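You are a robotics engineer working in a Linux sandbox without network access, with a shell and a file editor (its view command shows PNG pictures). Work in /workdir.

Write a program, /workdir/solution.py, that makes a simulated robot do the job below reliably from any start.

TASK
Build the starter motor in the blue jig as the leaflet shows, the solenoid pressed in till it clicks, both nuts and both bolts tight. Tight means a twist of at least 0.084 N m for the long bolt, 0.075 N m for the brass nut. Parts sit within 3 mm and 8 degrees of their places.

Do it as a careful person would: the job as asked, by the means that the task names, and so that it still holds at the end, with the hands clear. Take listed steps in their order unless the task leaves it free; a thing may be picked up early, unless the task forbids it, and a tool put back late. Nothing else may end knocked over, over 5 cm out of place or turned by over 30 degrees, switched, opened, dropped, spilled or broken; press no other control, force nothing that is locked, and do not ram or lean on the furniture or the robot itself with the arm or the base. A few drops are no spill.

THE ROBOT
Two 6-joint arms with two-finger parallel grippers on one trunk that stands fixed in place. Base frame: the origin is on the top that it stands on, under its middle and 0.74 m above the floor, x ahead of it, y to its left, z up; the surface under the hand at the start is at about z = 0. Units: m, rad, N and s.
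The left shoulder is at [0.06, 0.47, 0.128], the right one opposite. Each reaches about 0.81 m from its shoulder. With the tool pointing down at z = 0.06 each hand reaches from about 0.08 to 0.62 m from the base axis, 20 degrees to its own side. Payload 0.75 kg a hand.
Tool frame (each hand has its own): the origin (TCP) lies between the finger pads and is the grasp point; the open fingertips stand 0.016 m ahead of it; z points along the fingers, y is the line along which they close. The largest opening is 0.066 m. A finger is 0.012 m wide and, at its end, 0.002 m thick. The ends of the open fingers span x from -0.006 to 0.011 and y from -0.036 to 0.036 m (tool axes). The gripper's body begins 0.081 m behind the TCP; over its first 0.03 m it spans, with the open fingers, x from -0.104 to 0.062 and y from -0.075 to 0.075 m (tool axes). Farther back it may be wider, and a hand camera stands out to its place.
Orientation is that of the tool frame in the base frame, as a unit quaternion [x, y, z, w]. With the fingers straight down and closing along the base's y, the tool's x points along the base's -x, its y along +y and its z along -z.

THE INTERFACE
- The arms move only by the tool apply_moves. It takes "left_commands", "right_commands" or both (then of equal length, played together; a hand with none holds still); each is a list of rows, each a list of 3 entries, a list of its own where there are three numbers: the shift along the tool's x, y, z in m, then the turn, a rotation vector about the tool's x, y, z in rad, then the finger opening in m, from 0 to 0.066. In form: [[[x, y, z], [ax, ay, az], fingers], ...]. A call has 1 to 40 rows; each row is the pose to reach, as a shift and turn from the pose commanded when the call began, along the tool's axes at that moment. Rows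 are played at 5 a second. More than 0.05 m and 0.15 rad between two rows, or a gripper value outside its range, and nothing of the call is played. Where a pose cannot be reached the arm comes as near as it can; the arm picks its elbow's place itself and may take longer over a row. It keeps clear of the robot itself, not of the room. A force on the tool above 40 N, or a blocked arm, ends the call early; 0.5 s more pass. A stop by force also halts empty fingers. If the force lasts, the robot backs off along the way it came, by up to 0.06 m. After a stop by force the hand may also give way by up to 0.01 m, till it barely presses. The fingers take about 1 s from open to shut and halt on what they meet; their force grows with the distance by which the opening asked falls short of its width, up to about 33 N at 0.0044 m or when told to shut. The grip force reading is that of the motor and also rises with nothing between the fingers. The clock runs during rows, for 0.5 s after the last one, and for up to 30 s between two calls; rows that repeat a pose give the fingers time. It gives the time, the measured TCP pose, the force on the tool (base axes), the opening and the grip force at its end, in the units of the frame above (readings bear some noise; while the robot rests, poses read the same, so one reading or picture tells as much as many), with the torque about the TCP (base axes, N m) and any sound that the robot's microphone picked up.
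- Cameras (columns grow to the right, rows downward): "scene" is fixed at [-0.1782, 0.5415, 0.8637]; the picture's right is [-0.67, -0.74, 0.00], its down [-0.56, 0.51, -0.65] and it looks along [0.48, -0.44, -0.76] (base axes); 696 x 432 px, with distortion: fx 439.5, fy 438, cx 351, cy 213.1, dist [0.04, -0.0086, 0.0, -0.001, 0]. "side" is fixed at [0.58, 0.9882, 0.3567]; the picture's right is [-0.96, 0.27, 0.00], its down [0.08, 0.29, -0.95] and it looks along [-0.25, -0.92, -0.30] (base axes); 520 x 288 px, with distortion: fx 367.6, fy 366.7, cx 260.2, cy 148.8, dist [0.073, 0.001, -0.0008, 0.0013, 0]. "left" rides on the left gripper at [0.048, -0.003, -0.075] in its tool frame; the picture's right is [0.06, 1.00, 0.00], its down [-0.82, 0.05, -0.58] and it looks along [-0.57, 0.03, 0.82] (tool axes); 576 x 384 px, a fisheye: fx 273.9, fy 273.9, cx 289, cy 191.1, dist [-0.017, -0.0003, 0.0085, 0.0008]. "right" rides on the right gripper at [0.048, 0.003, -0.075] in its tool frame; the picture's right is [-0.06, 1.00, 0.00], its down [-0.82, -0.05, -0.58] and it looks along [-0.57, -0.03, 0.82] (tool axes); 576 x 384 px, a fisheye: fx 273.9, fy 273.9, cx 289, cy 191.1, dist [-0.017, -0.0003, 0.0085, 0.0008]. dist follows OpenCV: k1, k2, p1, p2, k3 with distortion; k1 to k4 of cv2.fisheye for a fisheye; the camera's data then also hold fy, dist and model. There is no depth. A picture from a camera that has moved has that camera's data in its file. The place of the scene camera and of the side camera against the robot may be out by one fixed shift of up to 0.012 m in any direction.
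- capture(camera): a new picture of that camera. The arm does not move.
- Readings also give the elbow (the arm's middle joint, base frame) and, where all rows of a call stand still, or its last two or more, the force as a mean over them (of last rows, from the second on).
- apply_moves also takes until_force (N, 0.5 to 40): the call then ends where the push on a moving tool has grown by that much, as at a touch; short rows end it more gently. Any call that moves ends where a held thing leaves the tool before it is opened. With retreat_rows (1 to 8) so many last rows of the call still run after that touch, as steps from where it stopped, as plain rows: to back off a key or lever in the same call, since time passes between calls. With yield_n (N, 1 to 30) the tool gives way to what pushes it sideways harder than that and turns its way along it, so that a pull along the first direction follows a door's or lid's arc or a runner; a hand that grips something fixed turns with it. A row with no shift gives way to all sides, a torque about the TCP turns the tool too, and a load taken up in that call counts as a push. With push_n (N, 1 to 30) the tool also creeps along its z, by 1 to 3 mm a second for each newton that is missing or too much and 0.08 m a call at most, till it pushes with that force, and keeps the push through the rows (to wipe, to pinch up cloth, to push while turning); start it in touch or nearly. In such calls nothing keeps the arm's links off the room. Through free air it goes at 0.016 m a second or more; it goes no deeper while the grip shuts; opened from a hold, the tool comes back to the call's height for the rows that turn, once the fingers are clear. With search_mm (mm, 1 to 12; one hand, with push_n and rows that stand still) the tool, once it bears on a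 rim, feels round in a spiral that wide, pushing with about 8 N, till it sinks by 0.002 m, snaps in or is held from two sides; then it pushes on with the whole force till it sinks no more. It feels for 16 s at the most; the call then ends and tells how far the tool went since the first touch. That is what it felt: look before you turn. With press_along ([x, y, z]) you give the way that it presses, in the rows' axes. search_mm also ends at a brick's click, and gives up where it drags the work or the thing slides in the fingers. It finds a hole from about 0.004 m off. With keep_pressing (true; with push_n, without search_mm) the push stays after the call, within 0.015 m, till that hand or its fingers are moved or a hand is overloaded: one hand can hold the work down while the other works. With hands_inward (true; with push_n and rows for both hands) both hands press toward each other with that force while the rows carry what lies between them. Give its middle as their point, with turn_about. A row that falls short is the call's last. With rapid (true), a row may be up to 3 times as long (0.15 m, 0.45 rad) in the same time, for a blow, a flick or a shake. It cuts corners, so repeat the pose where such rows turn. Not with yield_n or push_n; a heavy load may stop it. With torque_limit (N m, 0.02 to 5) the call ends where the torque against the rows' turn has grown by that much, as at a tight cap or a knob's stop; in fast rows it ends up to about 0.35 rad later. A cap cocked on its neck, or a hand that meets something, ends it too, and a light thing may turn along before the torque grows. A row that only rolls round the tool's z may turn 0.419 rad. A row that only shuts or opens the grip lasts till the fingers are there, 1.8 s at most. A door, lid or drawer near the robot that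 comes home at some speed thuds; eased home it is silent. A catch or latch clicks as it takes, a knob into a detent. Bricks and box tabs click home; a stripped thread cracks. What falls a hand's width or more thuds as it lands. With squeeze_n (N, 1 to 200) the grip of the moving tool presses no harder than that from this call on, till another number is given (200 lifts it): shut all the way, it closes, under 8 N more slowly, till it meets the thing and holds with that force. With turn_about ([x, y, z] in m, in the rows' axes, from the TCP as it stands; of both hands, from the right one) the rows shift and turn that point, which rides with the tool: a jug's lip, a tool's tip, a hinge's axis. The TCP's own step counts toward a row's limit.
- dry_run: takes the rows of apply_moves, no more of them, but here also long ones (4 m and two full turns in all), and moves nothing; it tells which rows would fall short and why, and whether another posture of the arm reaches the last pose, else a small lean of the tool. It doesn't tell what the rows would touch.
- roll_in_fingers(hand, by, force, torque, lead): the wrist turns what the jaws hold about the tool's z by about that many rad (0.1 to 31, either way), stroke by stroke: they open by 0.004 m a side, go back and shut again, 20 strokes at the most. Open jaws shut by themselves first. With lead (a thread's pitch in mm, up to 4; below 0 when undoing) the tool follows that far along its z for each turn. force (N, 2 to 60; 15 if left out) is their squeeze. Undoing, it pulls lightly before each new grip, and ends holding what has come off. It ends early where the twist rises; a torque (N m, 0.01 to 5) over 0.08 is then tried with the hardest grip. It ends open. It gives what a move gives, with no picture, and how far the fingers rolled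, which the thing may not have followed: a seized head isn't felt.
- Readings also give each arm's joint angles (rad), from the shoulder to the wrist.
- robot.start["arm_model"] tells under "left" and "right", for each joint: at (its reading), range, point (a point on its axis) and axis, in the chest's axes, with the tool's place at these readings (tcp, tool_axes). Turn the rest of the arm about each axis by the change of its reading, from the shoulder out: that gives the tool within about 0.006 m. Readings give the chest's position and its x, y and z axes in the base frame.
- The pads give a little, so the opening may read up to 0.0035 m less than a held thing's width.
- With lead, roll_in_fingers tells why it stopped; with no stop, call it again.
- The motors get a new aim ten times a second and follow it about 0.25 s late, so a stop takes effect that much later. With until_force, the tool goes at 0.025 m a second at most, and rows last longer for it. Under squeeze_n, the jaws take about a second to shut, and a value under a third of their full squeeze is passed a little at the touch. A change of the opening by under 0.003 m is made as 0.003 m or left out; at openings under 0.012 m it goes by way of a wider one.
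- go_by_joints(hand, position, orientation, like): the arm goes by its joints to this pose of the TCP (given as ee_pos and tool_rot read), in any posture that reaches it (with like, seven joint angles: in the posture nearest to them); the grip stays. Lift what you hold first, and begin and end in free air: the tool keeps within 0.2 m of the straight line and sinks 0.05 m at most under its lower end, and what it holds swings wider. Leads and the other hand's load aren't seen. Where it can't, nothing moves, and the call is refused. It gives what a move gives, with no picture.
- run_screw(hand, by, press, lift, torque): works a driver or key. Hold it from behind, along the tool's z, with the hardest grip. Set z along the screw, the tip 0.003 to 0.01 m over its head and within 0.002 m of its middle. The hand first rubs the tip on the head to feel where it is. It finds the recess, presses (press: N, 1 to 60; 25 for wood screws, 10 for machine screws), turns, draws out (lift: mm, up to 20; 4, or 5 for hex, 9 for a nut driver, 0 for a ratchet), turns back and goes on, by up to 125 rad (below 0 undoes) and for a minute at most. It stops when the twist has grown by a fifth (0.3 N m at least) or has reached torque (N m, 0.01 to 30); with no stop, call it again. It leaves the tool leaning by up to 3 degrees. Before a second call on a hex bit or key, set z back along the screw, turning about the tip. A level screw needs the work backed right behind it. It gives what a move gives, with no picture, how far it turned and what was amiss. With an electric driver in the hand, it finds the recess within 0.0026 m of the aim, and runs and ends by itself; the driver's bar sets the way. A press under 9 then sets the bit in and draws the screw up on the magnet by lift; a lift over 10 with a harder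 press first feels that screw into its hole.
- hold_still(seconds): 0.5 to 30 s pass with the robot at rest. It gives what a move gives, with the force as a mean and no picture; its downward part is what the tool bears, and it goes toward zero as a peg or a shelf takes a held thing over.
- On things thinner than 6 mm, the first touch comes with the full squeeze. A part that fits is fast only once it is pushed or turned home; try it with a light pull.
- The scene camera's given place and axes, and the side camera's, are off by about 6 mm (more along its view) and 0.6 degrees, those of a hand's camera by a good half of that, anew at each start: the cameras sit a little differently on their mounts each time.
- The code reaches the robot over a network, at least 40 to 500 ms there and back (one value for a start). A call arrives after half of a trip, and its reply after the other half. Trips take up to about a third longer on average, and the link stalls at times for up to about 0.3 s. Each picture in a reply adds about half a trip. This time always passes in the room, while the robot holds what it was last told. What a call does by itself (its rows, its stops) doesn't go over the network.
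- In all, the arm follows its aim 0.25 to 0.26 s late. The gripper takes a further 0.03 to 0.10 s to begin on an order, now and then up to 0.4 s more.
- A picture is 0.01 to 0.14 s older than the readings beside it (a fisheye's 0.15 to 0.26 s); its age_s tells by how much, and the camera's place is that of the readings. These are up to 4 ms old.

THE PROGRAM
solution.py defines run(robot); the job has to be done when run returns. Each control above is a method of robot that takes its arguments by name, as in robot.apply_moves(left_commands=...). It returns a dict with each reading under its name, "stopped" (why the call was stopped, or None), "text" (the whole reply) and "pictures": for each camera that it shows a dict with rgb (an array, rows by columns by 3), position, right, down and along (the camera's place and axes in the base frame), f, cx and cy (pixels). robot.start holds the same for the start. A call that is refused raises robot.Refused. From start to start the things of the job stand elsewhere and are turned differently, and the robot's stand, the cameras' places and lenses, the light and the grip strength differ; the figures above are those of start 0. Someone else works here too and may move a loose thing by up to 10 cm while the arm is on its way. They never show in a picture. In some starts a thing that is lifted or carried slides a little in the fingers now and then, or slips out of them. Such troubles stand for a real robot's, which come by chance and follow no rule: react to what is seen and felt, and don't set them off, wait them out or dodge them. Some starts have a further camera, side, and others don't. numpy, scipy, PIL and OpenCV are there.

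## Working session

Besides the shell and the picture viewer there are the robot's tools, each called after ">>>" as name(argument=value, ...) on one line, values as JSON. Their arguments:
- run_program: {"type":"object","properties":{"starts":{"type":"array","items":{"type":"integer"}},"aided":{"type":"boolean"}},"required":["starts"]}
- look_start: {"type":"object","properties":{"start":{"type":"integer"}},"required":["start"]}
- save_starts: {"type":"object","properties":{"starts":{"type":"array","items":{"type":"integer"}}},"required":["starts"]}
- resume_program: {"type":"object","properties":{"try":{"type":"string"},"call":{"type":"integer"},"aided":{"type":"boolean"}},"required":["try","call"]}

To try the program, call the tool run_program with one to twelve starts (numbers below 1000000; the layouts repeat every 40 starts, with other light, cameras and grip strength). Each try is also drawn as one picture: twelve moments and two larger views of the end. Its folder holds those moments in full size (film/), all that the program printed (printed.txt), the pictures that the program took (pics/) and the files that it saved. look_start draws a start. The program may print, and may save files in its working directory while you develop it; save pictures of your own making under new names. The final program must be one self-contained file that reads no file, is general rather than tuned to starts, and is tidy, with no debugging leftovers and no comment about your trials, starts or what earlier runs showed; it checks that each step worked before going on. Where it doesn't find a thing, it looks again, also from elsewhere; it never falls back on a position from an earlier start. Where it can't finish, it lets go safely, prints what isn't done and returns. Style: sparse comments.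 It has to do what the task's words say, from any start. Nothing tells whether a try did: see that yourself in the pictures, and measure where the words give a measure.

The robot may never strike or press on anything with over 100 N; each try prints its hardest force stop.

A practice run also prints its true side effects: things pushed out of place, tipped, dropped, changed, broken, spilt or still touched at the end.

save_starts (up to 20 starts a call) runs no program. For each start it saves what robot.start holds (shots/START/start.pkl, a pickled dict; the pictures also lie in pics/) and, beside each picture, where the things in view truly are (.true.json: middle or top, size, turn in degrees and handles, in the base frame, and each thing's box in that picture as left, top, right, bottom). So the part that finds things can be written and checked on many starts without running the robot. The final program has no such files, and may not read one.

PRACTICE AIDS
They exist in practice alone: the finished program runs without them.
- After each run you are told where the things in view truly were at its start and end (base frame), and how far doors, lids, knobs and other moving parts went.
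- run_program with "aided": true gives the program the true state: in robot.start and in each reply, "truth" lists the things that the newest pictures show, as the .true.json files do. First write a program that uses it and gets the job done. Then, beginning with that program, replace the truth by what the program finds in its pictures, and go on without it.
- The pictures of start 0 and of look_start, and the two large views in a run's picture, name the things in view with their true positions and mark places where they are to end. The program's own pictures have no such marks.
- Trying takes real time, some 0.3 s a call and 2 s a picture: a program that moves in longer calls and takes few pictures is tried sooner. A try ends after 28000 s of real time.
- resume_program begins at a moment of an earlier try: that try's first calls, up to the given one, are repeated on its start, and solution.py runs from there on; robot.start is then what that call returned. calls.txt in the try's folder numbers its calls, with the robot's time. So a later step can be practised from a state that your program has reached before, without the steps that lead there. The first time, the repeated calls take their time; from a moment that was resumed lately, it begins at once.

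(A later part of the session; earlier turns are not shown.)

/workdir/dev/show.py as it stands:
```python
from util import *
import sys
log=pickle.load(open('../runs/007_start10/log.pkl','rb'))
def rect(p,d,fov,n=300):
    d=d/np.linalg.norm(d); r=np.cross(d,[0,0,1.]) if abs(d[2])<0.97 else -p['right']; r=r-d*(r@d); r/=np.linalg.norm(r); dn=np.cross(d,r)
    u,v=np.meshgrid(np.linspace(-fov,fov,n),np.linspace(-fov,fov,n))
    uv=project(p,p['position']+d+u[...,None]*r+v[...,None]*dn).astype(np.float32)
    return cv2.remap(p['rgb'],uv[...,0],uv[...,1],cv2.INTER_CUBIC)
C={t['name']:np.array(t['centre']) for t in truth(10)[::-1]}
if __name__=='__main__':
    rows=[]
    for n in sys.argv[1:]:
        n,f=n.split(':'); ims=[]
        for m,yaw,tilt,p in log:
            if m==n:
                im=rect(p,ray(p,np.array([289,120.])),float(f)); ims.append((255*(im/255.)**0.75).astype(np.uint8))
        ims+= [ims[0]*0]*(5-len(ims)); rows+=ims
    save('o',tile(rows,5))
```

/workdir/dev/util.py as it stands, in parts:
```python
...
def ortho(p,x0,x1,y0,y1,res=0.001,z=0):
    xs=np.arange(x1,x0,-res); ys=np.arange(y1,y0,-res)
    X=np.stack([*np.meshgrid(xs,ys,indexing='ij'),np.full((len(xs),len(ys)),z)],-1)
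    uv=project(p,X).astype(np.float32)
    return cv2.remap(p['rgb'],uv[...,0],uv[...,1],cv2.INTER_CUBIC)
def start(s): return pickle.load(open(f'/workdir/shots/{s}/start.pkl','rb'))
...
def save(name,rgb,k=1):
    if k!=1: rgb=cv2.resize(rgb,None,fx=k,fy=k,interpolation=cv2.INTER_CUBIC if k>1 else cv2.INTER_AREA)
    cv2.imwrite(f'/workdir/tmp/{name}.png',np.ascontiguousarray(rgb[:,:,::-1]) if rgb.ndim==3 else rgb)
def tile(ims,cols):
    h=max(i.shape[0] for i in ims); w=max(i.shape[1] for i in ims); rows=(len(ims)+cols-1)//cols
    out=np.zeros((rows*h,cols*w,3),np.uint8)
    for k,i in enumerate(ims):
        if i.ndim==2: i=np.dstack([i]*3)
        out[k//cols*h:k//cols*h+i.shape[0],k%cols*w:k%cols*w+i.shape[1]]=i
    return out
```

View /workdir/tmp/o.png

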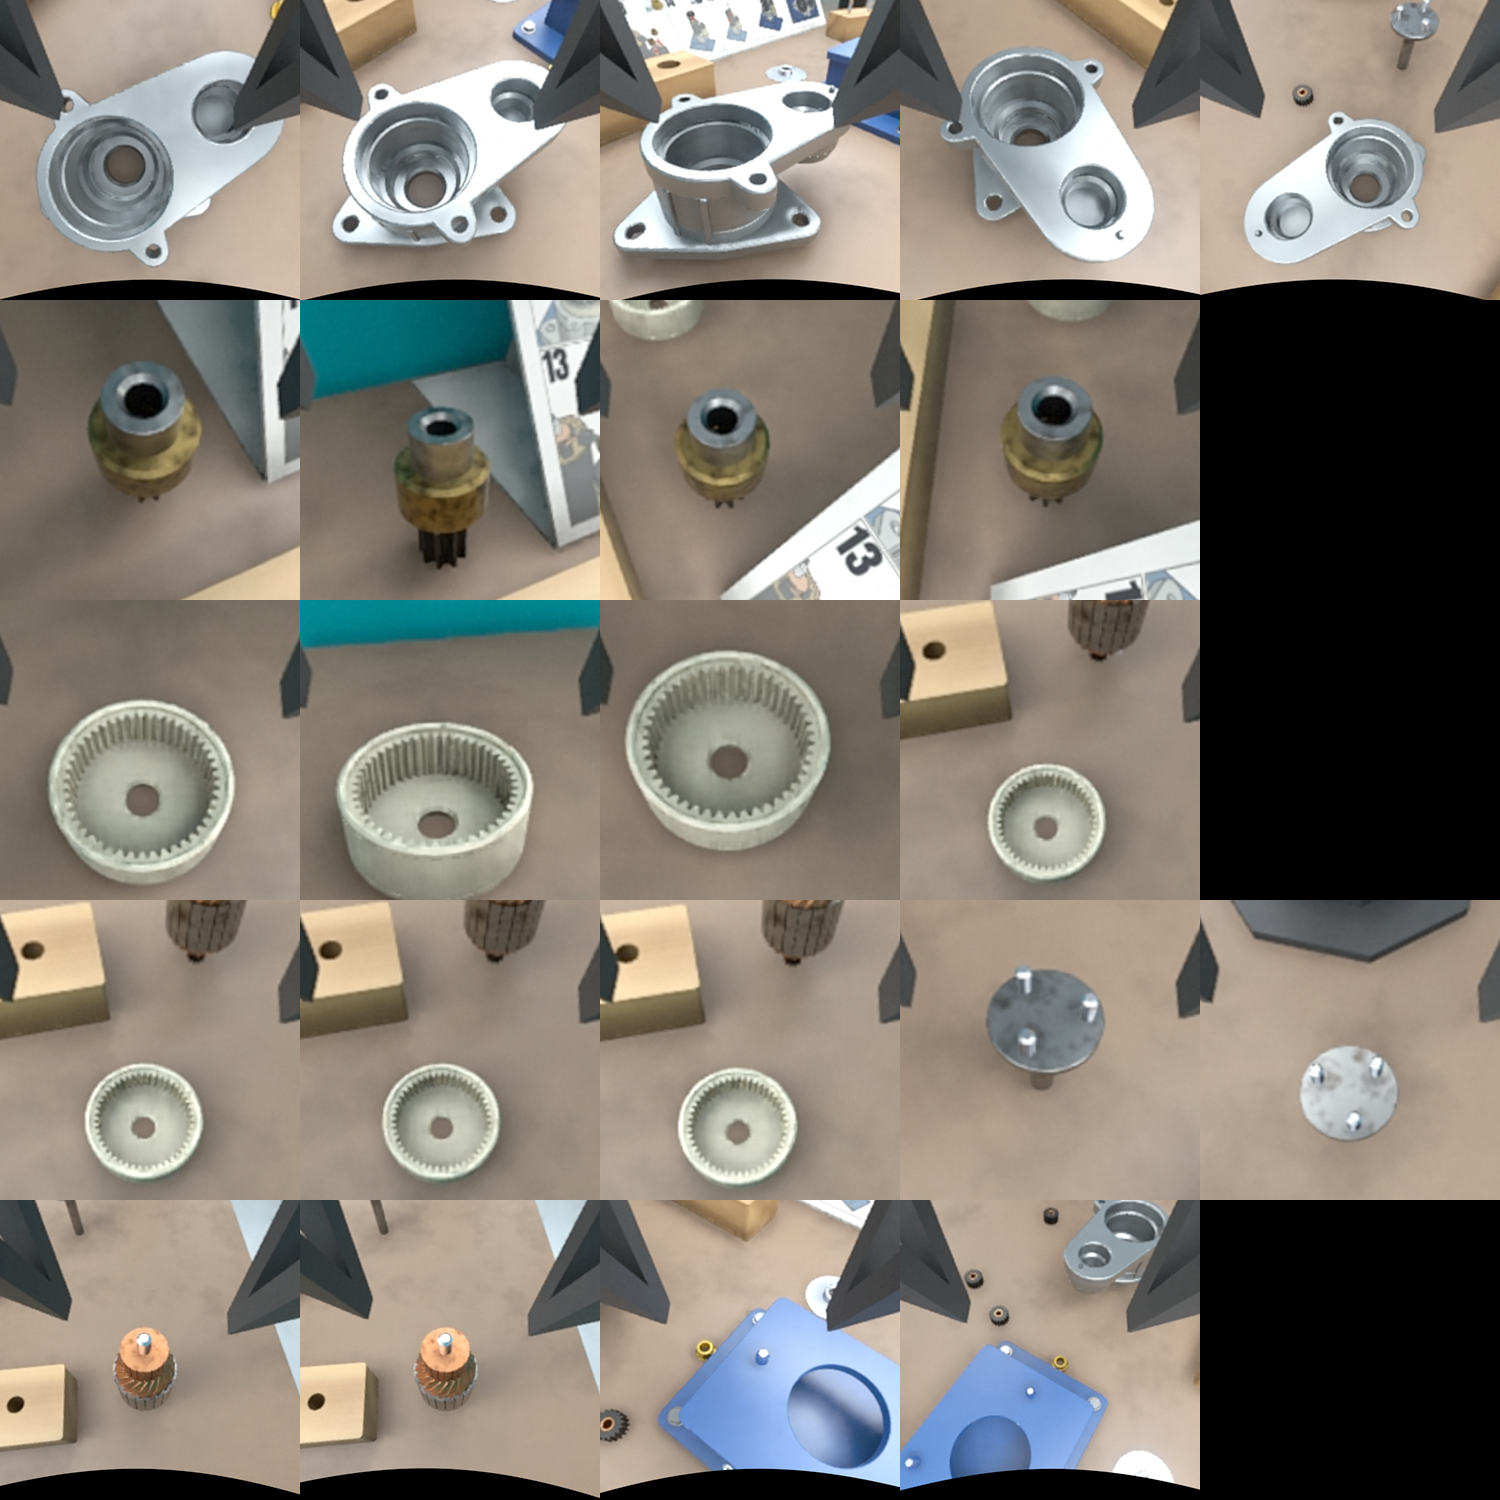

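```bash
cd /workdir/dev; python3 show.py "magnet barrel:0.5" "brush plate:0.45" "brush cover:0.42" "new solenoid:0.45" "long bolt:0.4"
```

```text
(no output)
```

View /workdir/tmp/o.png

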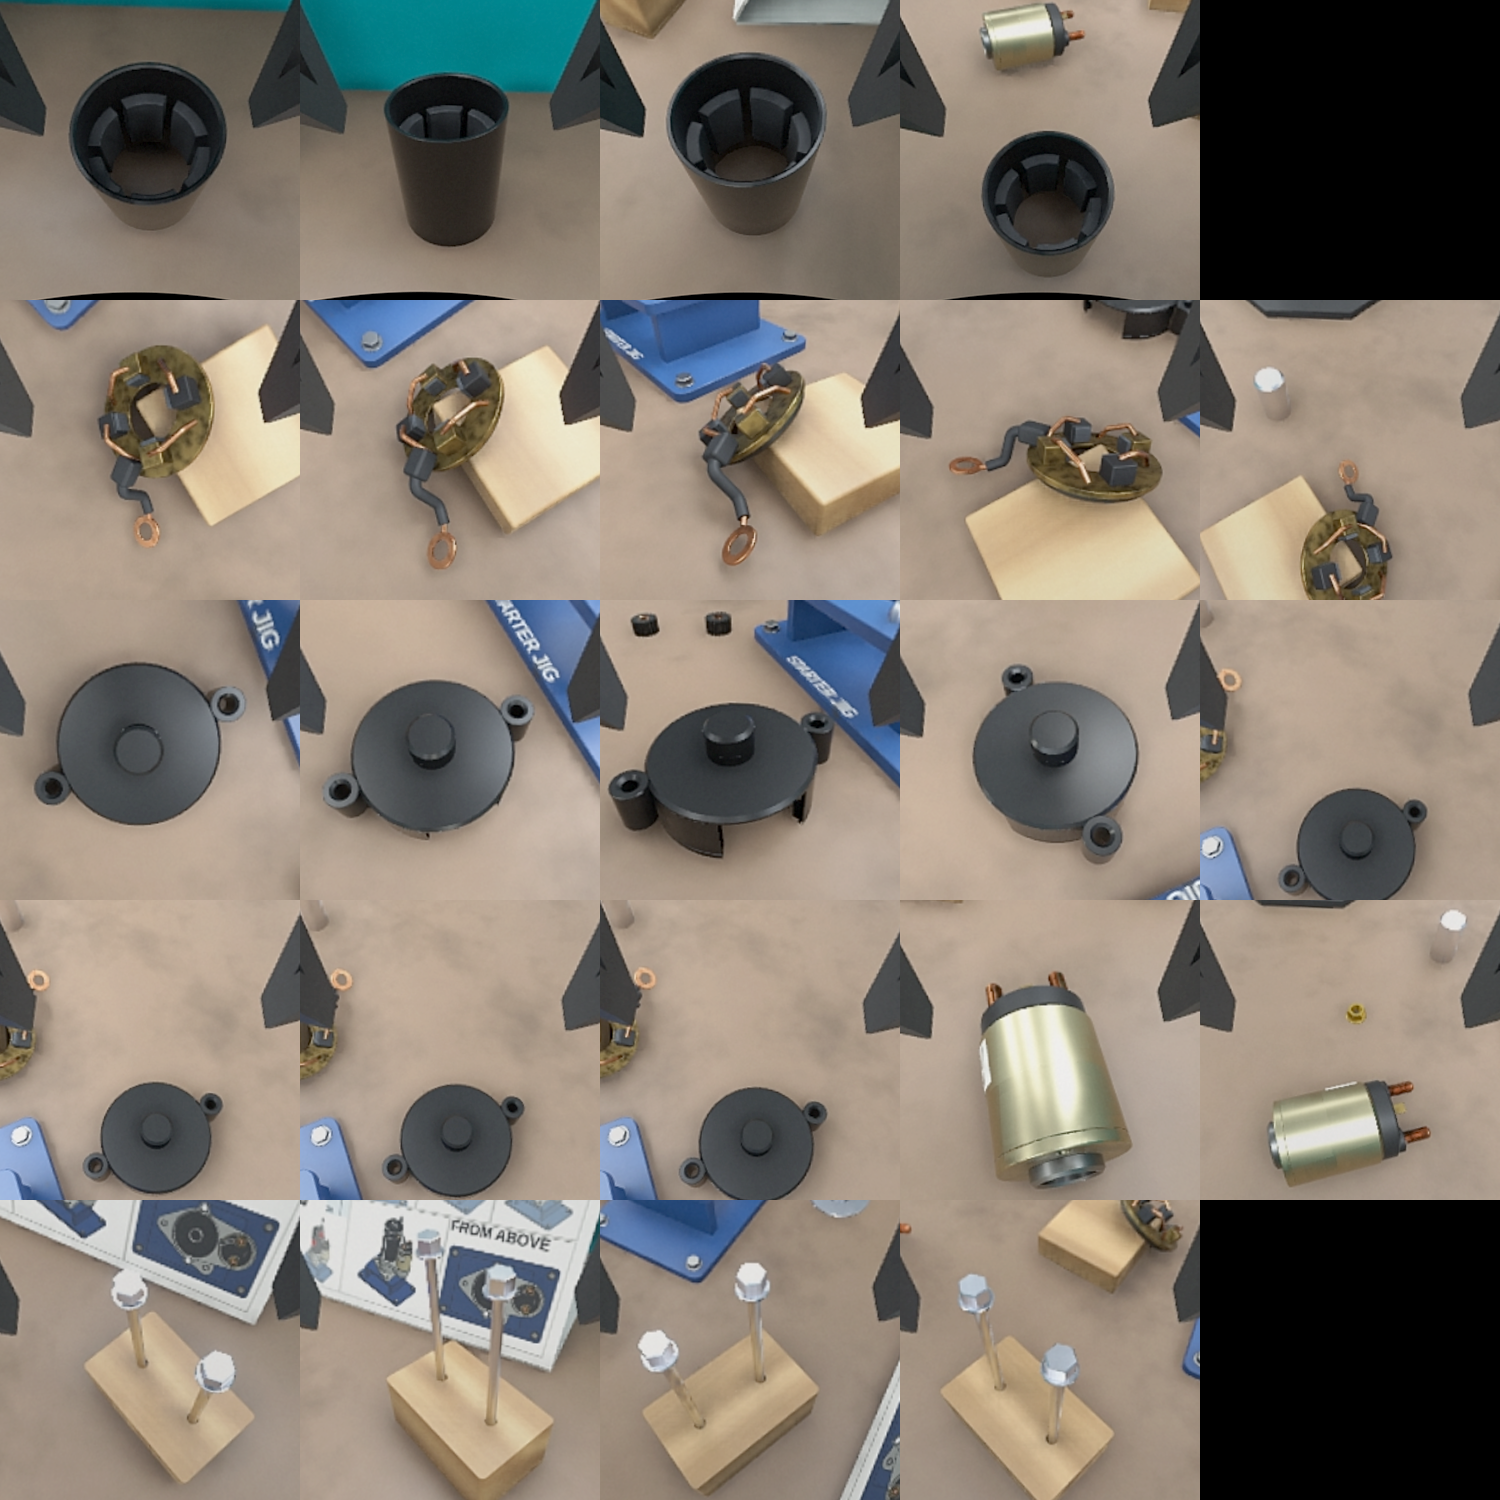

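```bash
cd /workdir/dev; cat > core1.py <<'E'
import numpy as np, cv2, time, pickle
from scipy.spatial.transform import Rotation as Rot
np.set_printoptions(precision=4,suppress=True,linewidth=170)
SIDE = {'left': 1.0, 'right': -1.0}
UPPER = np.hypot(0.0596, 0.3); BEND = np.arctan2(0.0596, 0.3); FORE = 0.3; WRIST = 0.1997
DOWN = np.diag([-1.0, 1.0, -1.0])
CAM=np.array([0.048,0,-0.075])
def rx(a): c,s=np.cos(a),np.sin(a); return np.array([[1,0,0],[0,c,-s],[0,s,c]])
def ry(a): c,s=np.cos(a),np.sin(a); return np.array([[c,0,s],[0,1,0],[-s,0,c]])
def rz(a): c,s=np.cos(a),np.sin(a); return np.array([[c,-s,0],[s,c,0],[0,0,1]])
def shoulder(h): return np.array([0.06, 0.47*SIDE[h], 0.128])
def ik(h,p,R):
    w=p-WRIST*R[:,2]-shoulder(h); d=np.linalg.norm(w)
    if d>UPPER+FORE-0.002 or d<0.05: return None
    az=np.arctan2(w[1],w[0]); el=np.arctan2(np.hypot(w[0],w[1]),w[2])
    a=np.arccos(np.clip((UPPER**2+d*d-FORE**2)/(2*UPPER*d),-1,1)); b=np.arccos(np.clip((d*d-UPPER**2-FORE**2)/(2*UPPER*FORE),-1,1))
    q1=el-a-BEND; q3=b+BEND
    M=(rz(az)@ry(q1+q3)).T@R
    q5=np.arccos(np.clip(M[2,2],-1,1)); q4=np.arctan2(M[1,2],M[0,2]); q6=np.arctan2(M[2,1],-M[2,0])
    return np.array([az,q1,q3,q4,q5,q6])
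def fk(h,q):
    R=rz(q[0])@ry(q[1]); p=shoulder(h)+R@[0.0596,0,0.3]; R=R@ry(q[2]); p=p+R[:,2]*FORE; R=R@rz(q[3])@ry(q[4])@rz(q[5])
    return p+R[:,2]*WRIST,R
def ok(q): return q is not None and -1.8<q[1]<1.21 and q[2]<3.09 and abs(q[3])<3.0 and 0.15<q[4]<2.17 and abs(q[5])<3.0
class Arm:
    def __init__(s,robot,h): s.r=robot; s.h=h; s.g=0.066; s.read(robot.start); s.cp,s.cR=s.p,s.R
    def read(s,r):
        s.last=r; h=s.h; s.p=np.array(r[h+'_ee_pos']); s.R=Rot.from_quat(r[h+'_tool_rot']).as_matrix(); s.F=np.array(r.get(h+'_mean force',r[h+'_wrist_force'])); s.gap=r[h+'_finger_gap']
        q=np.array(r[h+'_joint angles'])[[0,1,3,4,5,6]]; q[[0,3,5]]*=-SIDE[h]; s.q=q
    def play(s,poses,**kw):
        while poses:
            part,poses=poses[:40],poses[40:]
            rows=[[list(s.cR.T@(p-s.cp)),list(Rot.from_matrix(s.cR.T@R).as_rotvec()),s.g] for p,R in part]
            r=s.r.apply_moves(**{s.h+'_commands':rows},**kw); s.read(r); s.cp,s.cR=part[-1]
            if r['stopped'] or 'short' in r['text']: print('stopped',r['stopped'],r['text'][:300]); s.cp,s.cR=s.p,s.R; break
        return r
    def go(s,p,R=None,g=None,step=0.04,hold=1,**kw):
        R=s.cR if R is None else R; p=np.array(p,float)
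        if g is not None: s.g=g
        rv=Rot.from_matrix(s.cR.T@R).as_rotvec()
        n=int(max(1,np.ceil(np.linalg.norm(p-s.cp)/step),np.ceil(np.linalg.norm(rv)/0.14)))
        ps=[(s.cp+(p-s.cp)*(i+1)/n,s.cR@Rot.from_rotvec(rv*(i+1)/n).as_matrix()) for i in range(n)]
        return s.play(ps+[ps[-1]]*hold,**kw)
    def jgo(s,p,R,g=None,hold=1,zmin=0.17):
        if g is not None: s.g=g
        q1=ik(s.h,np.array(p,float),R); q0=ik(s.h,s.cp,s.cR); q0=s.q if q0 is None else q0
        for n in range(1,200):
            ps=[fk(s.h,q0+(q1-q0)*i/n) for i in range(n+1)]
            if all(np.linalg.norm(a[0]-b[0])<0.045 and Rot.from_matrix(a[1].T@b[1]).magnitude()<0.14 for a,b in zip(ps,ps[1:])): break
        return s.play(ps[1:]+[ps[-1]]*hold)
    def snap(s):
        r=s.r.capture(camera=s.h); p=dict(r['pictures'][s.h]); p.update(q=s.q,tp=s.p,tR=s.R,gap=s.gap,hand=s.h,truth=r.get('truth'),cq=ik(s.h,s.cp,s.cR)); return p
E
cat > e3.py <<'E'
def run(robot):
    t0=time.time()
    arms={h:Arm(robot,h) for h in SIDE}
    arms['right'].jgo([0.33,-0.45,0.28],DOWN); arms['left'].jgo([0.33,0.45,0.28],DOWN)
    log=[]; rng=np.random.default_rng(1); c=np.array([0.33,0.05,0.03])
    for h in SIDE:
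        A=arms[h]; az=np.arctan2(*(c-shoulder(h))[1::-1]); k=0
        while k<16:
            T=rz(az+rng.uniform(-0.8,0.8))@ry(rng.uniform(-0.8,0.1))@rz(rng.uniform(-2.8,2.8))@DOWN
            d=T@np.array([-np.sin(0.3),0,np.cos(0.3)]); p=c-d*rng.uniform(0.2,0.4)-T@CAM
            if p[2]<0.17 or p[0]>0.42 or p[0]<0.15 or not ok(ik(h,p,T)): continue
            A.jgo(p,T); log.append(A.snap()); k+=1
        if h=='left':
            A.jgo([0.33,0.05,0.18],rz(az)@DOWN)
            p0=A.cp.copy(); tr=[]
            for ax in range(3):
                for d in [0.5,1,1.5,2,3,4,5,4,3,2,1,0,-1,-2,-3,0]:
                    A.go(p0+np.eye(3)[ax]*d*1e-3); tr.append([*(A.cp-p0)*1e3,*(A.p-p0)*1e3,*A.F])
            pickle.dump(tr,open('tr.pkl','wb'))
        A.jgo([0.33,0.45*SIDE[h],0.28],DOWN)
    for h in SIDE:
        for g in (0.066,0.04,0.02,0.0):
            arms[h].go(arms[h].cp,g=g,hold=5); log.append(arms[h].snap())
    pickle.dump(log,open('log.pkl','wb'))
    print(t0%1000,time.time()%1000)
E
cat core1.py e3.py > ../solution.py
```

```text
(no output)
```

>>> run_program(starts=[10,5,3,22], aided=true)

```text
start 10: the program ran to its end; ended at 202 s after 133 calls; force stops 0; side effects: none; picture: runs/008_start10/film.png
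truly, at the start (base frame, m): nose casting middle [0.315, 0.212, 0.035], turned -102.0 degrees; pinion clutch middle [0.567, 0.224, 0.038], turned -176.0 degrees; ring gear middle [0.583, 0.362, 0.013], turned -61.0 degrees; planet carrier middle [0.252, 0.357, 0.038], turned 127.0 degrees; planet gear middle [0.239, 0.086, 0.006], turned -24.0 degrees; planet gear middle [0.184, 0.111, 0.006], turned 162.0 degrees; planet gear middle [0.206, 0.251, 0.006], turned 96.0 degrees; bearing plate middle [0.442, 0.015, 0.005], turned 166.0 degrees; armature middle [0.472, 0.42, 0.06], turned -100.0 degrees; magnet barrel middle [0.583, -0.402, 0.045], turned 69.0 degrees; solenoid plunger middle [0.224, -0.331, 0.022], turned -32.0 degrees; brush plate middle [0.252, -0.21, 0.016], turned -154.0 degrees; brush cover middle [0.19, -0.082, 0.02], turned -88.0 degrees; new solenoid middle [0.398, -0.414, 0.026], turned 106.0 degrees; long bolt middle [0.478, -0.195, 0.071], turned -111.0 degrees; long bolt middle [0.463, -0.236, 0.071], turned -111.0 degrees
truly, at the end (base frame, m): nose casting middle [0.315, 0.212, 0.035], turned -102.0 degrees; pinion clutch middle [0.567, 0.224, 0.038], turned -176.0 degrees; ring gear middle [0.583, 0.362, 0.013], turned -61.0 degrees; planet carrier middle [0.252, 0.357, 0.038], turned 127.0 degrees; planet gear middle [0.239, 0.086, 0.006], turned -24.0 degrees; planet gear middle [0.184, 0.111, 0.006], turned 162.0 degrees; planet gear middle [0.206, 0.251, 0.006], turned 96.0 degrees; bearing plate middle [0.442, 0.015, 0.005], turned 166.0 degrees; armature middle [0.472, 0.42, 0.06], turned -100.0 degrees; magnet barrel middle [0.583, -0.402, 0.045], turned 69.0 degrees; solenoid plunger middle [0.224, -0.331, 0.022],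 turned -32.0 degrees; brush plate middle [0.252, -0.21, 0.016], turned -154.0 degrees; brush cover middle [0.19, -0.082, 0.02], turned -88.0 degrees; new solenoid middle [0.398, -0.414, 0.026], turned 106.0 degrees; long bolt middle [0.478, -0.195, 0.071], turned -111.0 degrees; long bolt middle [0.463, -0.236, 0.071], turned -111.0 degrees
212.0974736213684 346.1933796405792

start 5: the program ran to its end; ended at 231 s after 133 calls; force stops 0; side effects: none; picture: runs/008_start5/film.png
truly, at the start (base frame, m): nose casting middle [0.343, 0.132, 0.035], turned -91.0 degrees; pinion clutch middle [0.678, 0.217, 0.038], turned 51.0 degrees; ring gear middle [0.448, 0.007, 0.013], turned 104.0 degrees; planet carrier middle [0.486, 0.257, 0.042], turned -89.0 degrees; planet gear middle [0.422, 0.352, 0.006], turned -68.0 degrees; planet gear middle [0.162, 0.321, 0.006], turned 145.0 degrees; planet gear middle [0.201, 0.349, 0.006], turned -94.0 degrees; bearing plate middle [0.299, 0.279, 0.005], turned 139.0 degrees; armature middle [0.192, 0.227, 0.06], turned -112.0 degrees; magnet barrel middle [0.607, -0.472, 0.045], turned -36.0 degrees; solenoid plunger middle [0.313, -0.154, 0.022], turned 19.0 degrees; brush plate middle [0.189, -0.24, 0.009], turned -162.0 degrees; brush cover middle [0.371, -0.44, 0.02], turned -77.0 degrees; new solenoid middle [0.426, -0.104, 0.026], turned -69.0 degrees; long bolt middle [0.473, -0.239, 0.071], turned -99.0 degrees; long bolt middle [0.467, -0.283, 0.071], turned -99.0 degrees
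truly, at the end (base frame, m): nose casting middle [0.343, 0.132, 0.035], turned -91.0 degrees; pinion clutch middle [0.678, 0.217, 0.038], turned 51.0 degrees; ring gear middle [0.448, 0.007, 0.013], turned 104.0 degrees; planet carrier middle [0.486, 0.257, 0.042], turned -89.0 degrees; planet gear middle [0.422, 0.352, 0.006], turned -68.0 degrees; planet gear middle [0.162, 0.321, 0.006], turned 145.0 degrees; planet gear middle [0.201, 0.349, 0.006], turned -94.0 degrees; bearing plate middle [0.299, 0.279, 0.005], turned 139.0 degrees; armature middle [0.192, 0.227, 0.06], turned -112.0 degrees; magnet barrel middle [0.607, -0.472, 0.045], turned -36.0 degrees; solenoid plunger middle [0.313, -0.154, 0.022], turned 19.0 degrees; brush plate middle [0.189, -0.24, 0.009], turned -162.0 degrees; brush cover middle [0.371, -0.44, 0.02], turned -77.0 degrees; new solenoid middle [0.426, -0.104, 0.026], turned -69.0 degrees; long bolt middle [0.473, -0.239, 0.071], turned -99.0 degrees; long bolt middle [0.467, -0.283, 0.071], turned -99.0 degrees
210.30560326576233 357.3298740386963

start 3: the program ran to its end; ended at 244 s after 133 calls; force stops 0; side effects: none; picture: runs/008_start3/film.png
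truly, at the start (base frame, m): nose casting middle [0.374, 0.093, 0.035], turned -94.0 degrees; pinion clutch middle [0.344, 0.308, 0.038], turned 45.0 degrees; ring gear middle [0.13, -0.071, 0.013], turned 137.0 degrees; planet carrier middle [0.57, 0.203, 0.038], turned 96.0 degrees; planet gear middle [0.306, 0.239, 0.006], turned 64.0 degrees; planet gear middle [0.435, -0.057, 0.006], turned -44.0 degrees; planet gear middle [0.477, -0.031, 0.006], turned 5.0 degrees; bearing plate middle [0.138, 0.107, 0.005], turned 124.0 degrees; armature middle [0.311, 0.383, 0.06], turned -180.0 degrees; magnet barrel middle [0.658, -0.408, 0.045], turned 160.0 degrees; solenoid plunger middle [0.203, -0.401, 0.022], turned 76.0 degrees; brush plate middle [0.448, -0.12, 0.009], turned 153.0 degrees; brush cover middle [0.223, -0.224, 0.02], turned 7.0 degrees; new solenoid middle [0.364, -0.392, 0.026], turned -91.0 degrees; long bolt middle [0.458, -0.221, 0.071], turned -90.0 degrees; long bolt middle [0.46, -0.265, 0.071], turned -90.0 degrees
truly, at the end (base frame, m): nose casting middle [0.374, 0.093, 0.035], turned -94.0 degrees; pinion clutch middle [0.344, 0.308, 0.038], turned 45.0 degrees; ring gear middle [0.13, -0.071, 0.013], turned 137.0 degrees; planet carrier middle [0.57, 0.203, 0.038], turned 96.0 degrees; planet gear middle [0.306, 0.239, 0.006], turned 64.0 degrees; planet gear middle [0.435, -0.057, 0.006], turned -44.0 degrees; planet gear middle [0.477, -0.031, 0.006], turned 5.0 degrees; bearing plate middle [0.138, 0.107, 0.005], turned 124.0 degrees; armature middle [0.311, 0.383, 0.06], turned -180.0 degrees; magnet barrel middle [0.658, -0.408, 0.045], turned 160.0 degrees; solenoid plunger middle [0.203, -0.401, 0.022], turned 76.0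 degrees; brush plate middle [0.448, -0.12, 0.009], turned 153.0 degrees; brush cover middle [0.223, -0.224, 0.02], turned 7.0 degrees; new solenoid middle [0.364, -0.392, 0.026], turned -91.0 degrees; long bolt middle [0.458, -0.221, 0.071], turned -90.0 degrees; long bolt middle [0.46, -0.265, 0.071], turned -90.0 degrees
208.7989857196808 362.2145149707794

start 22: the program ran to its end; ended at 230 s after 133 calls; force stops 0; side effects: none; picture: runs/008_start22/film.png
truly, at the start (base frame, m): nose casting middle [0.312, 0.117, 0.035], turned -98.0 degrees; pinion clutch middle [0.196, 0.315, 0.038], turned 131.0 degrees; ring gear middle [0.34, 0.329, 0.013], turned -167.0 degrees; planet carrier middle [0.471, 0.064, 0.038], turned 23.0 degrees; planet gear middle [0.139, 0.182, 0.006], turned 119.0 degrees; planet gear middle [0.143, 0.134, 0.006], turned 65.0 degrees; planet gear middle [0.414, 0.091, 0.006], turned 56.0 degrees; bearing plate middle [0.097, -0.031, 0.005], turned -118.0 degrees; armature middle [0.425, 0.42, 0.06], turned 52.0 degrees; magnet barrel middle [0.454, -0.095, 0.045], turned 93.0 degrees; solenoid plunger middle [0.314, -0.3, 0.022], turned 107.0 degrees; brush plate middle [0.537, -0.395, 0.009], turned 30.0 degrees; brush cover middle [0.208, -0.259, 0.02], turned -64.0 degrees; new solenoid middle [0.422, -0.366, 0.026], turned 91.0 degrees; long bolt middle [0.466, -0.189, 0.071], turned -90.0 degrees; long bolt middle [0.468, -0.233, 0.071], turned -90.0 degrees
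truly, at the end (base frame, m): nose casting middle [0.312, 0.117, 0.035], turned -98.0 degrees; pinion clutch middle [0.196, 0.315, 0.038], turned 131.0 degrees; ring gear middle [0.34, 0.329, 0.013], turned -167.0 degrees; planet carrier middle [0.471, 0.064, 0.038], turned 23.0 degrees; planet gear middle [0.139, 0.182, 0.006], turned 119.0 degrees; planet gear middle [0.143, 0.134, 0.006], turned 65.0 degrees; planet gear middle [0.414, 0.091, 0.006], turned 56.0 degrees; bearing plate middle [0.097, -0.031, 0.005], turned -118.0 degrees; armature middle [0.425, 0.42, 0.06], turned 52.0 degrees; magnet barrel middle [0.454, -0.095, 0.045], turned 93.0 degrees; solenoid plunger middle [0.314, -0.3, 0.022], turned 107.0 degrees; brush plate middle [0.537, -0.395, 0.009], turned 30.0 degrees; brush cover middle [0.208, -0.259, 0.02], turned -64.0 degrees; new solenoid middle [0.422, -0.366, 0.026], turned 91.0 degrees; long bolt middle [0.466, -0.189, 0.071], turned -90.0 degrees; long bolt middle [0.468, -0.233, 0.071], turned -90.0 degrees
210.14492201805115 357.70188450813293
```

```bash
cd /workdir; python3 -c "
import pickle,numpy as np,glob
np.set_printoptions(precision=1,suppress=True,linewidth=170)
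print(np.array(pickle.load(open(sorted(glob.glob('runs/*_start10/tr.pkl'))[-1],'rb'))))"
```

```text
[[ 0.5  0.   0.   0.1 -0.9  0.4 -5.2  7.1 -3.1]
 [ 1.   0.   0.   0.1 -0.9  1.1 -4.4  7.7 -3.2]
 [ 1.5  0.   0.   0.4 -0.6  1.3 -4.4  7.5 -3.4]
 [ 2.   0.   0.   0.5 -0.6  1.3 -4.7  7.  -2.6]
 [ 3.   0.   0.   1.4 -0.8  1.7 -4.7  7.8 -4.2]
 [ 4.   0.   0.   1.8 -0.6  1.7 -3.6  5.2 -2.3]
 [ 5.   0.   0.   2.4 -0.7  2.  -3.2  5.8 -1.7]
 [ 4.   0.   0.   2.4 -0.7  1.9 -0.6  0.3  1. ]
 [ 3.   0.   0.   2.5 -0.7  1.8  0.5  0.3  0.7]
 [ 2.   0.   0.   2.5 -0.7  1.7 -1.7  0.8  0.6]
 [ 1.   0.   0.   2.4 -0.6  1.5  1.6 -1.3  0.6]
 [ 0.   0.   0.   1.8  0.3 -2.1  3.1 -4.5  2.6]
 [-1.   0.   0.   0.3 -0.2 -1.8  2.1 -4.   2. ]
 [-2.   0.   0.  -0.3 -0.8 -1.9  2.8 -4.4  1.5]
 [-3.   0.   0.  -0.9 -0.2 -4.4  3.7 -5.7  1.7]
 [ 0.   0.   0.  -1.  -0.4 -3.8 -2.8  4.6 -1.9]
 [ 0.   0.5  0.  -0.9 -0.5 -3.5 -3.7  4.5 -3.3]
 [ 0.   1.   0.  -0.9 -0.5 -3.4 -0.9  0.3 -0.7]
 [ 0.   1.5  0.  -0.5 -0.3 -3.3  0.5 -0.7 -0.8]
 [ 0.   2.   0.  -0.2 -0.4 -3.1  3.7 -6.   1.7]
 [ 0.   3.   0.  -0.7  0.9 -6.2  2.4 -5.4  0.1]
 [ 0.   4.   0.  -0.6  1.2 -7.1  4.8 -7.7  2.4]
 [ 0.   5.   0.   0.3  2.3 -8.   4.8 -8.2  2.6]
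 [ 0.   4.   0.   0.4  2.4 -7.9  2.9 -4.5  0. ]
 [ 0.   3.   0.   0.4  2.4 -7.7  1.9 -2.3 -0.8]
 [ 0.   2.   0.   0.4  1.9 -6.2 -0.8  3.3 -3.5]
 [ 0.   1.   0.   0.9  0.9 -3.2 -3.   5.2 -2. ]
 [ 0.   0.   0.   1.2  0.5 -2.1 -3.5  5.3 -3. ]
 [ 0.  -1.   0.   1.1 -0.3  0.3 -1.6  5.9 -0.6]
 [ 0.  -2.   0.   0.7 -0.8  0.9 -5.6  7.3 -3.1]
 [ 0.  -3.   0.   0.6 -1.7  1.5 -4.8  9.1 -3.4]
 [ 0.   0.   0.  -0.  -0.7 -0.7  3.6 -5.4  2.2]
 [ 0.   0.   0.5 -0.  -0.7 -0.8  0.9 -2.4  1.7]
 [ 0.   0.   1.   0.1 -0.9 -0.4 -3.7  5.7 -2.5]
 [ 0.   0.   1.5  0.1 -0.8 -0.3 -1.5  4.9 -1.8]
 [ 0.   0.   2.   0.1 -0.8 -0.2 -2.2  2.4 -1.9]
 [ 0.   0.   3.  -0.2 -0.4 -0.1 -2.9  4.8 -2.9]
 [ 0.   0.   4.  -0.  -0.6  2.2 -3.5  5.7 -2.7]
 [ 0.   0.   5.   0.1 -0.7  2.4 -2.9  4.1 -2.9]
 [ 0.   0.   4.   0.2 -0.7  2.5 -3.4  4.2 -2.7]
 [ 0.   0.   3.   0.2 -0.8  2.5  3.2 -3.7  2.9]
 [ 0.   0.   2.   0.1 -1.   1.5  1.5 -4.1  2.8]
 [ 0.   0.   1.   0.3 -1.2  1.1  2.1 -3.6  2.6]
 [ 0.   0.   0.   0.2 -0.6 -0.7  1.3 -0.4  1.3]
 [ 0.   0.  -1.   0.5 -0.9 -1.6  2.7 -4.4  2.7]
 [ 0.   0.  -2.   0.2 -0.6 -4.2  3.3 -4.8  2. ]
 [ 0.   0.  -3.   0.3 -0.6 -4.3  2.  -3.3  1.8]
 [ 0.   0.   0.   0.3 -0.6 -4.2 -0.2  2.3 -1.7]]
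```

```bash
cd /workdir/dev; python3 -c "
from util import *
log=pickle.load(open('../runs/008_start10/log.pkl','rb'))
save('o',tile([log[i]['rgb'] for i in (0,2,5,8,17,20,33,34,35)],3))
"
```

```text
(no output)
```

View /workdir/tmp/o.png

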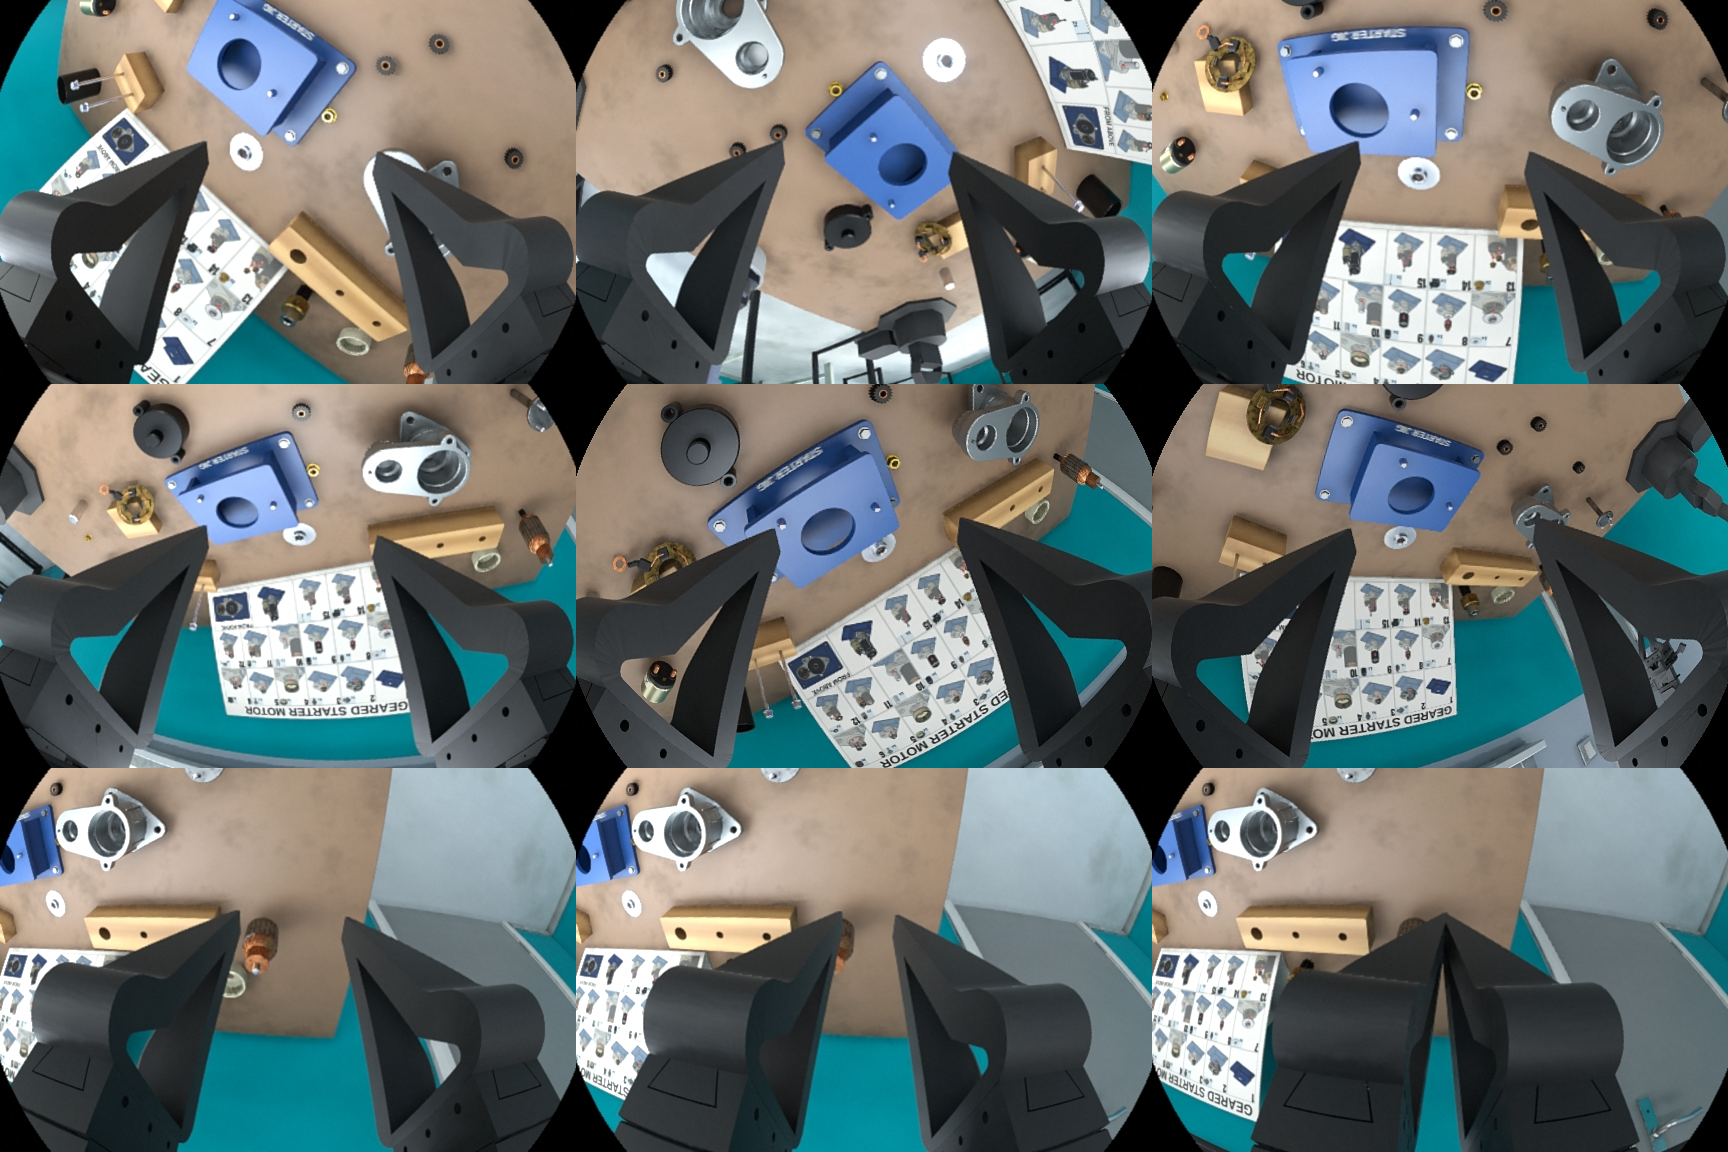

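```bash
cd /workdir/dev; python3 -c "
from util import *
ims=[]
for s in range(40):
    P=start(s)['pictures']; best=None
    for k,p in P.items():
        if k=='side': continue
        o=ortho(p,0.2,0.46,-0.2,0.25,0.002,z=0.03); f=o.astype(float)
        m=(f[...,2]>1.25*f[...,0]+8)&(f[...,2]>1.15*f[...,1])
        if best is None or m.sum()*(1.3 if k=='scene' else 1)>best[0]: best=(m.sum()*(1.3 if k=='scene' else 1),o,k)
    o=best[1].copy(); cv2.line(o,(125,0),(125,130),(255,0,0),1); cv2.line(o,(0,65),(225,65),(255,0,0),1); cv2.putText(o,str(s),(2,14),0,0.5,(255,255,0),1); ims.append(o)
save('o',tile(ims,6))
"
```

```text
(no output)
```

View /workdir/tmp/o.png

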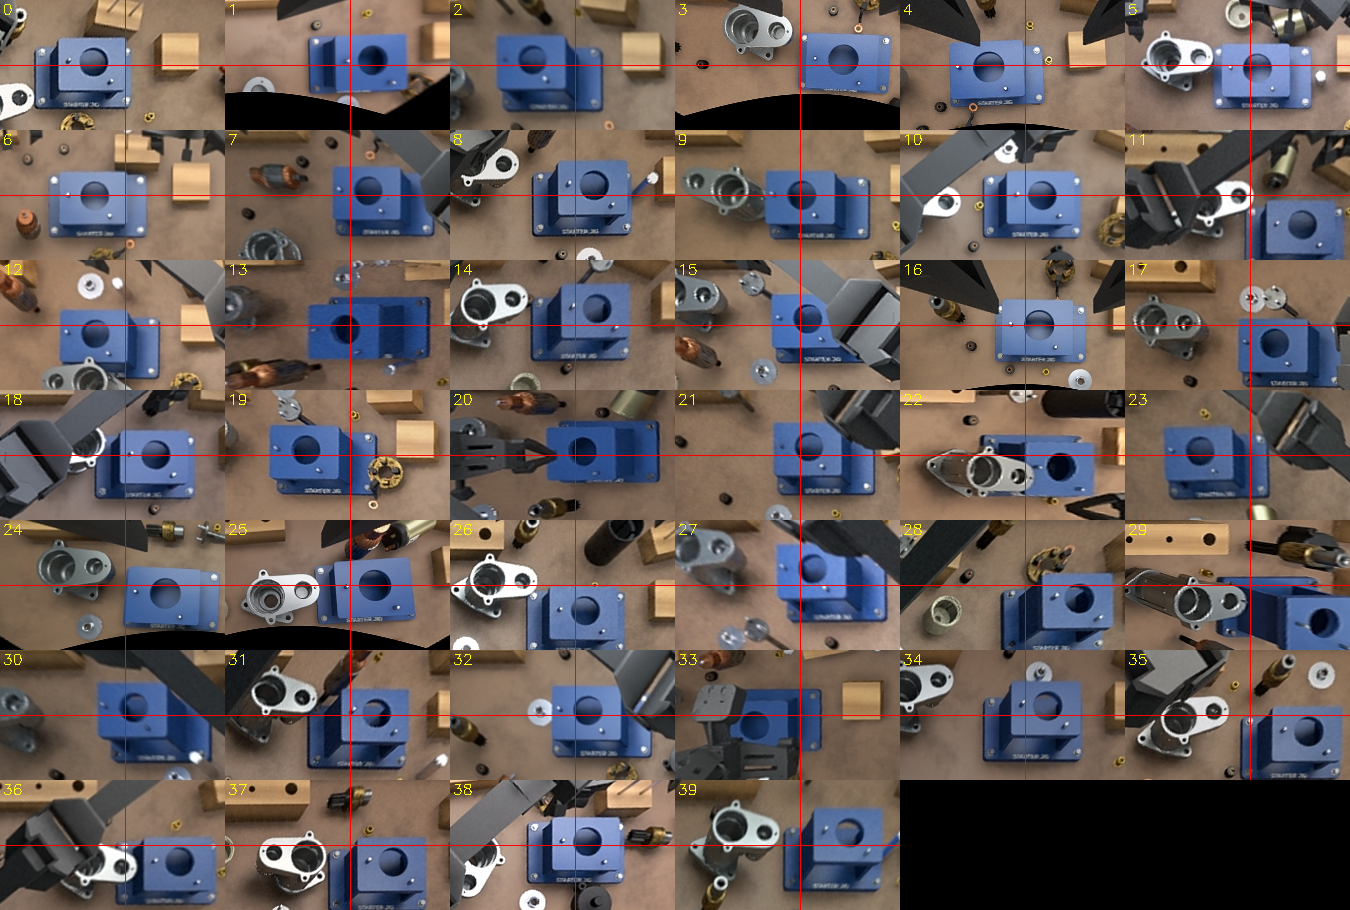

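```bash
cd /workdir/dev; cat > e4.py <<'E'
import os,socket
def run(robot):
    arms={h:Arm(robot,h) for h in SIDE}
    th={}
    for t in robot.start['truth']: th[(t['name'],tuple(t['centre']))]=t
    print(os.cpu_count(),socket.gethostname(),os.getcwd(),os.path.exists('/workdir/dev'))
    L,R=arms['left'],arms['right']
    R.jgo([0.33,-0.45,0.28],DOWN); L.jgo([0.33,0.45,0.28],DOWN)
    log=[]
    items=[(n,np.array(c),t['foot_top_z'][1]) for (n,c),t in th.items()]
    tops=[(np.array(c),t['foot_top_z'][1],max(t['size'][:2])/2) for (n,c),t in th.items()]+[(np.array([0.31,0,0]),0.075,0.17)]
    seen=set()
    def free(p,T):
        pts=np.array([[x,y,z] for x,y,z in [(0,0.036,0.016),(0,-0.036,0.016),(0,.06,-.04),(0,-.06,-.04)]+[(x,y,-0.081) for x in (-.104,-.02,.062) for y in (-.075,0,.075)]+[(0.05,0,-0.2),(0.05,0,-0.14)]])@T.T+p
        if pts[:,2].min()<0.045: return False
        if ((abs(pts[:,1]+0.03)<0.3)&(pts[:,0]>0.49+0.55*pts[:,2])).any(): return False
        return all(not((np.linalg.norm((pts-c)[:,:2],axis=1)<r+0.04)&(pts[:,2]<top+0.02)).any() for c,top,r in tops)
    for h in SIDE:
      A=arms[h]
      for n,c,top in items:
        if n in seen or (h=='left')!=(c[1]>0): continue
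        if n=='planet gear' or n=='long bolt': seen.add(n)
        az=np.arctan2(*(c-shoulder(h))[1::-1])
        for yaw,tilt in ((0,0.3),(0,-0.3),(0,-0.8),(1.3,-0.5),(-1.3,-0.5),(2.6,-0.1)):
            done=False
            for dist in (0.11,0.13,0.15,0.17,0.19,0.22):
                T=rz(az+yaw)@ry(tilt)@DOWN
                d=T@np.array([-np.sin(0.36),0,np.cos(0.36)])
                p=c-d*(dist+max(0,max(th[(n,tuple(c))]['size'])-0.05)*0.7)-T@CAM
                hi=p-T[:,2]*0.06; hi[2]=max(hi[2],0.16)
                if free(p,T) and ok(ik(h,p,T)) and ok(ik(h,hi,T)): done=True; break
            if not done: continue
            A.jgo(hi,T,hold=0); A.go(p,T); log.append((n,yaw,tilt,A.snap())); A.go(hi,hold=0)
      A.jgo([0.33,0.45*SIDE[h],0.28],DOWN)
    if th[list(th)[0]]['centre'][0]==0.315:
        L.jgo([0.28,0.07,0.2],rz(-1.0)@DOWN)
        for yaw in (0,0.6,1.2,-0.6,-1.2,-2.1,2.1):
            L.jgo([0.28,0.07,0.2],rz(-0.5+yaw)@DOWN,g=0.04)
            T=rz(np.pi/2-0.2)@ry(-1.0)@DOWN; d=T@np.array([-np.sin(0.3),0,np.cos(0.3)])
            R.jgo(np.array([0.28,0.07,0.23])-d*0.22-T@CAM,T); p=R.snap(); p['other']=(L.p,L.R); log.append(('finger',yaw,0,p))
        R.jgo([0.33,-0.45,0.28],DOWN)
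    tr=[]
    for h in SIDE:
        A=arms[h]; T=rz(-SIDE[h])@ry(-0.5)@DOWN; A.jgo([0.3,0.0,0.2],T); q0=ik(h,A.cp,A.cR)
        for d in list(range(3,22,3))+list(range(18,-22,-3))+list(range(-18,10,3)):
            q=q0+d*0.001; A.play([fk(h,q)]*2); tr.append((h,q,A.q,A.p,A.R,A.F,A.last['time']))
        A.jgo([0.33,0.45*SIDE[h],0.28],DOWN)
    pickle.dump(log,open('log.pkl','wb')); pickle.dump(tr,open('tr.pkl','wb'))
E
cat core1.py e4.py > ../solution.py
```

```text
(no output)
```

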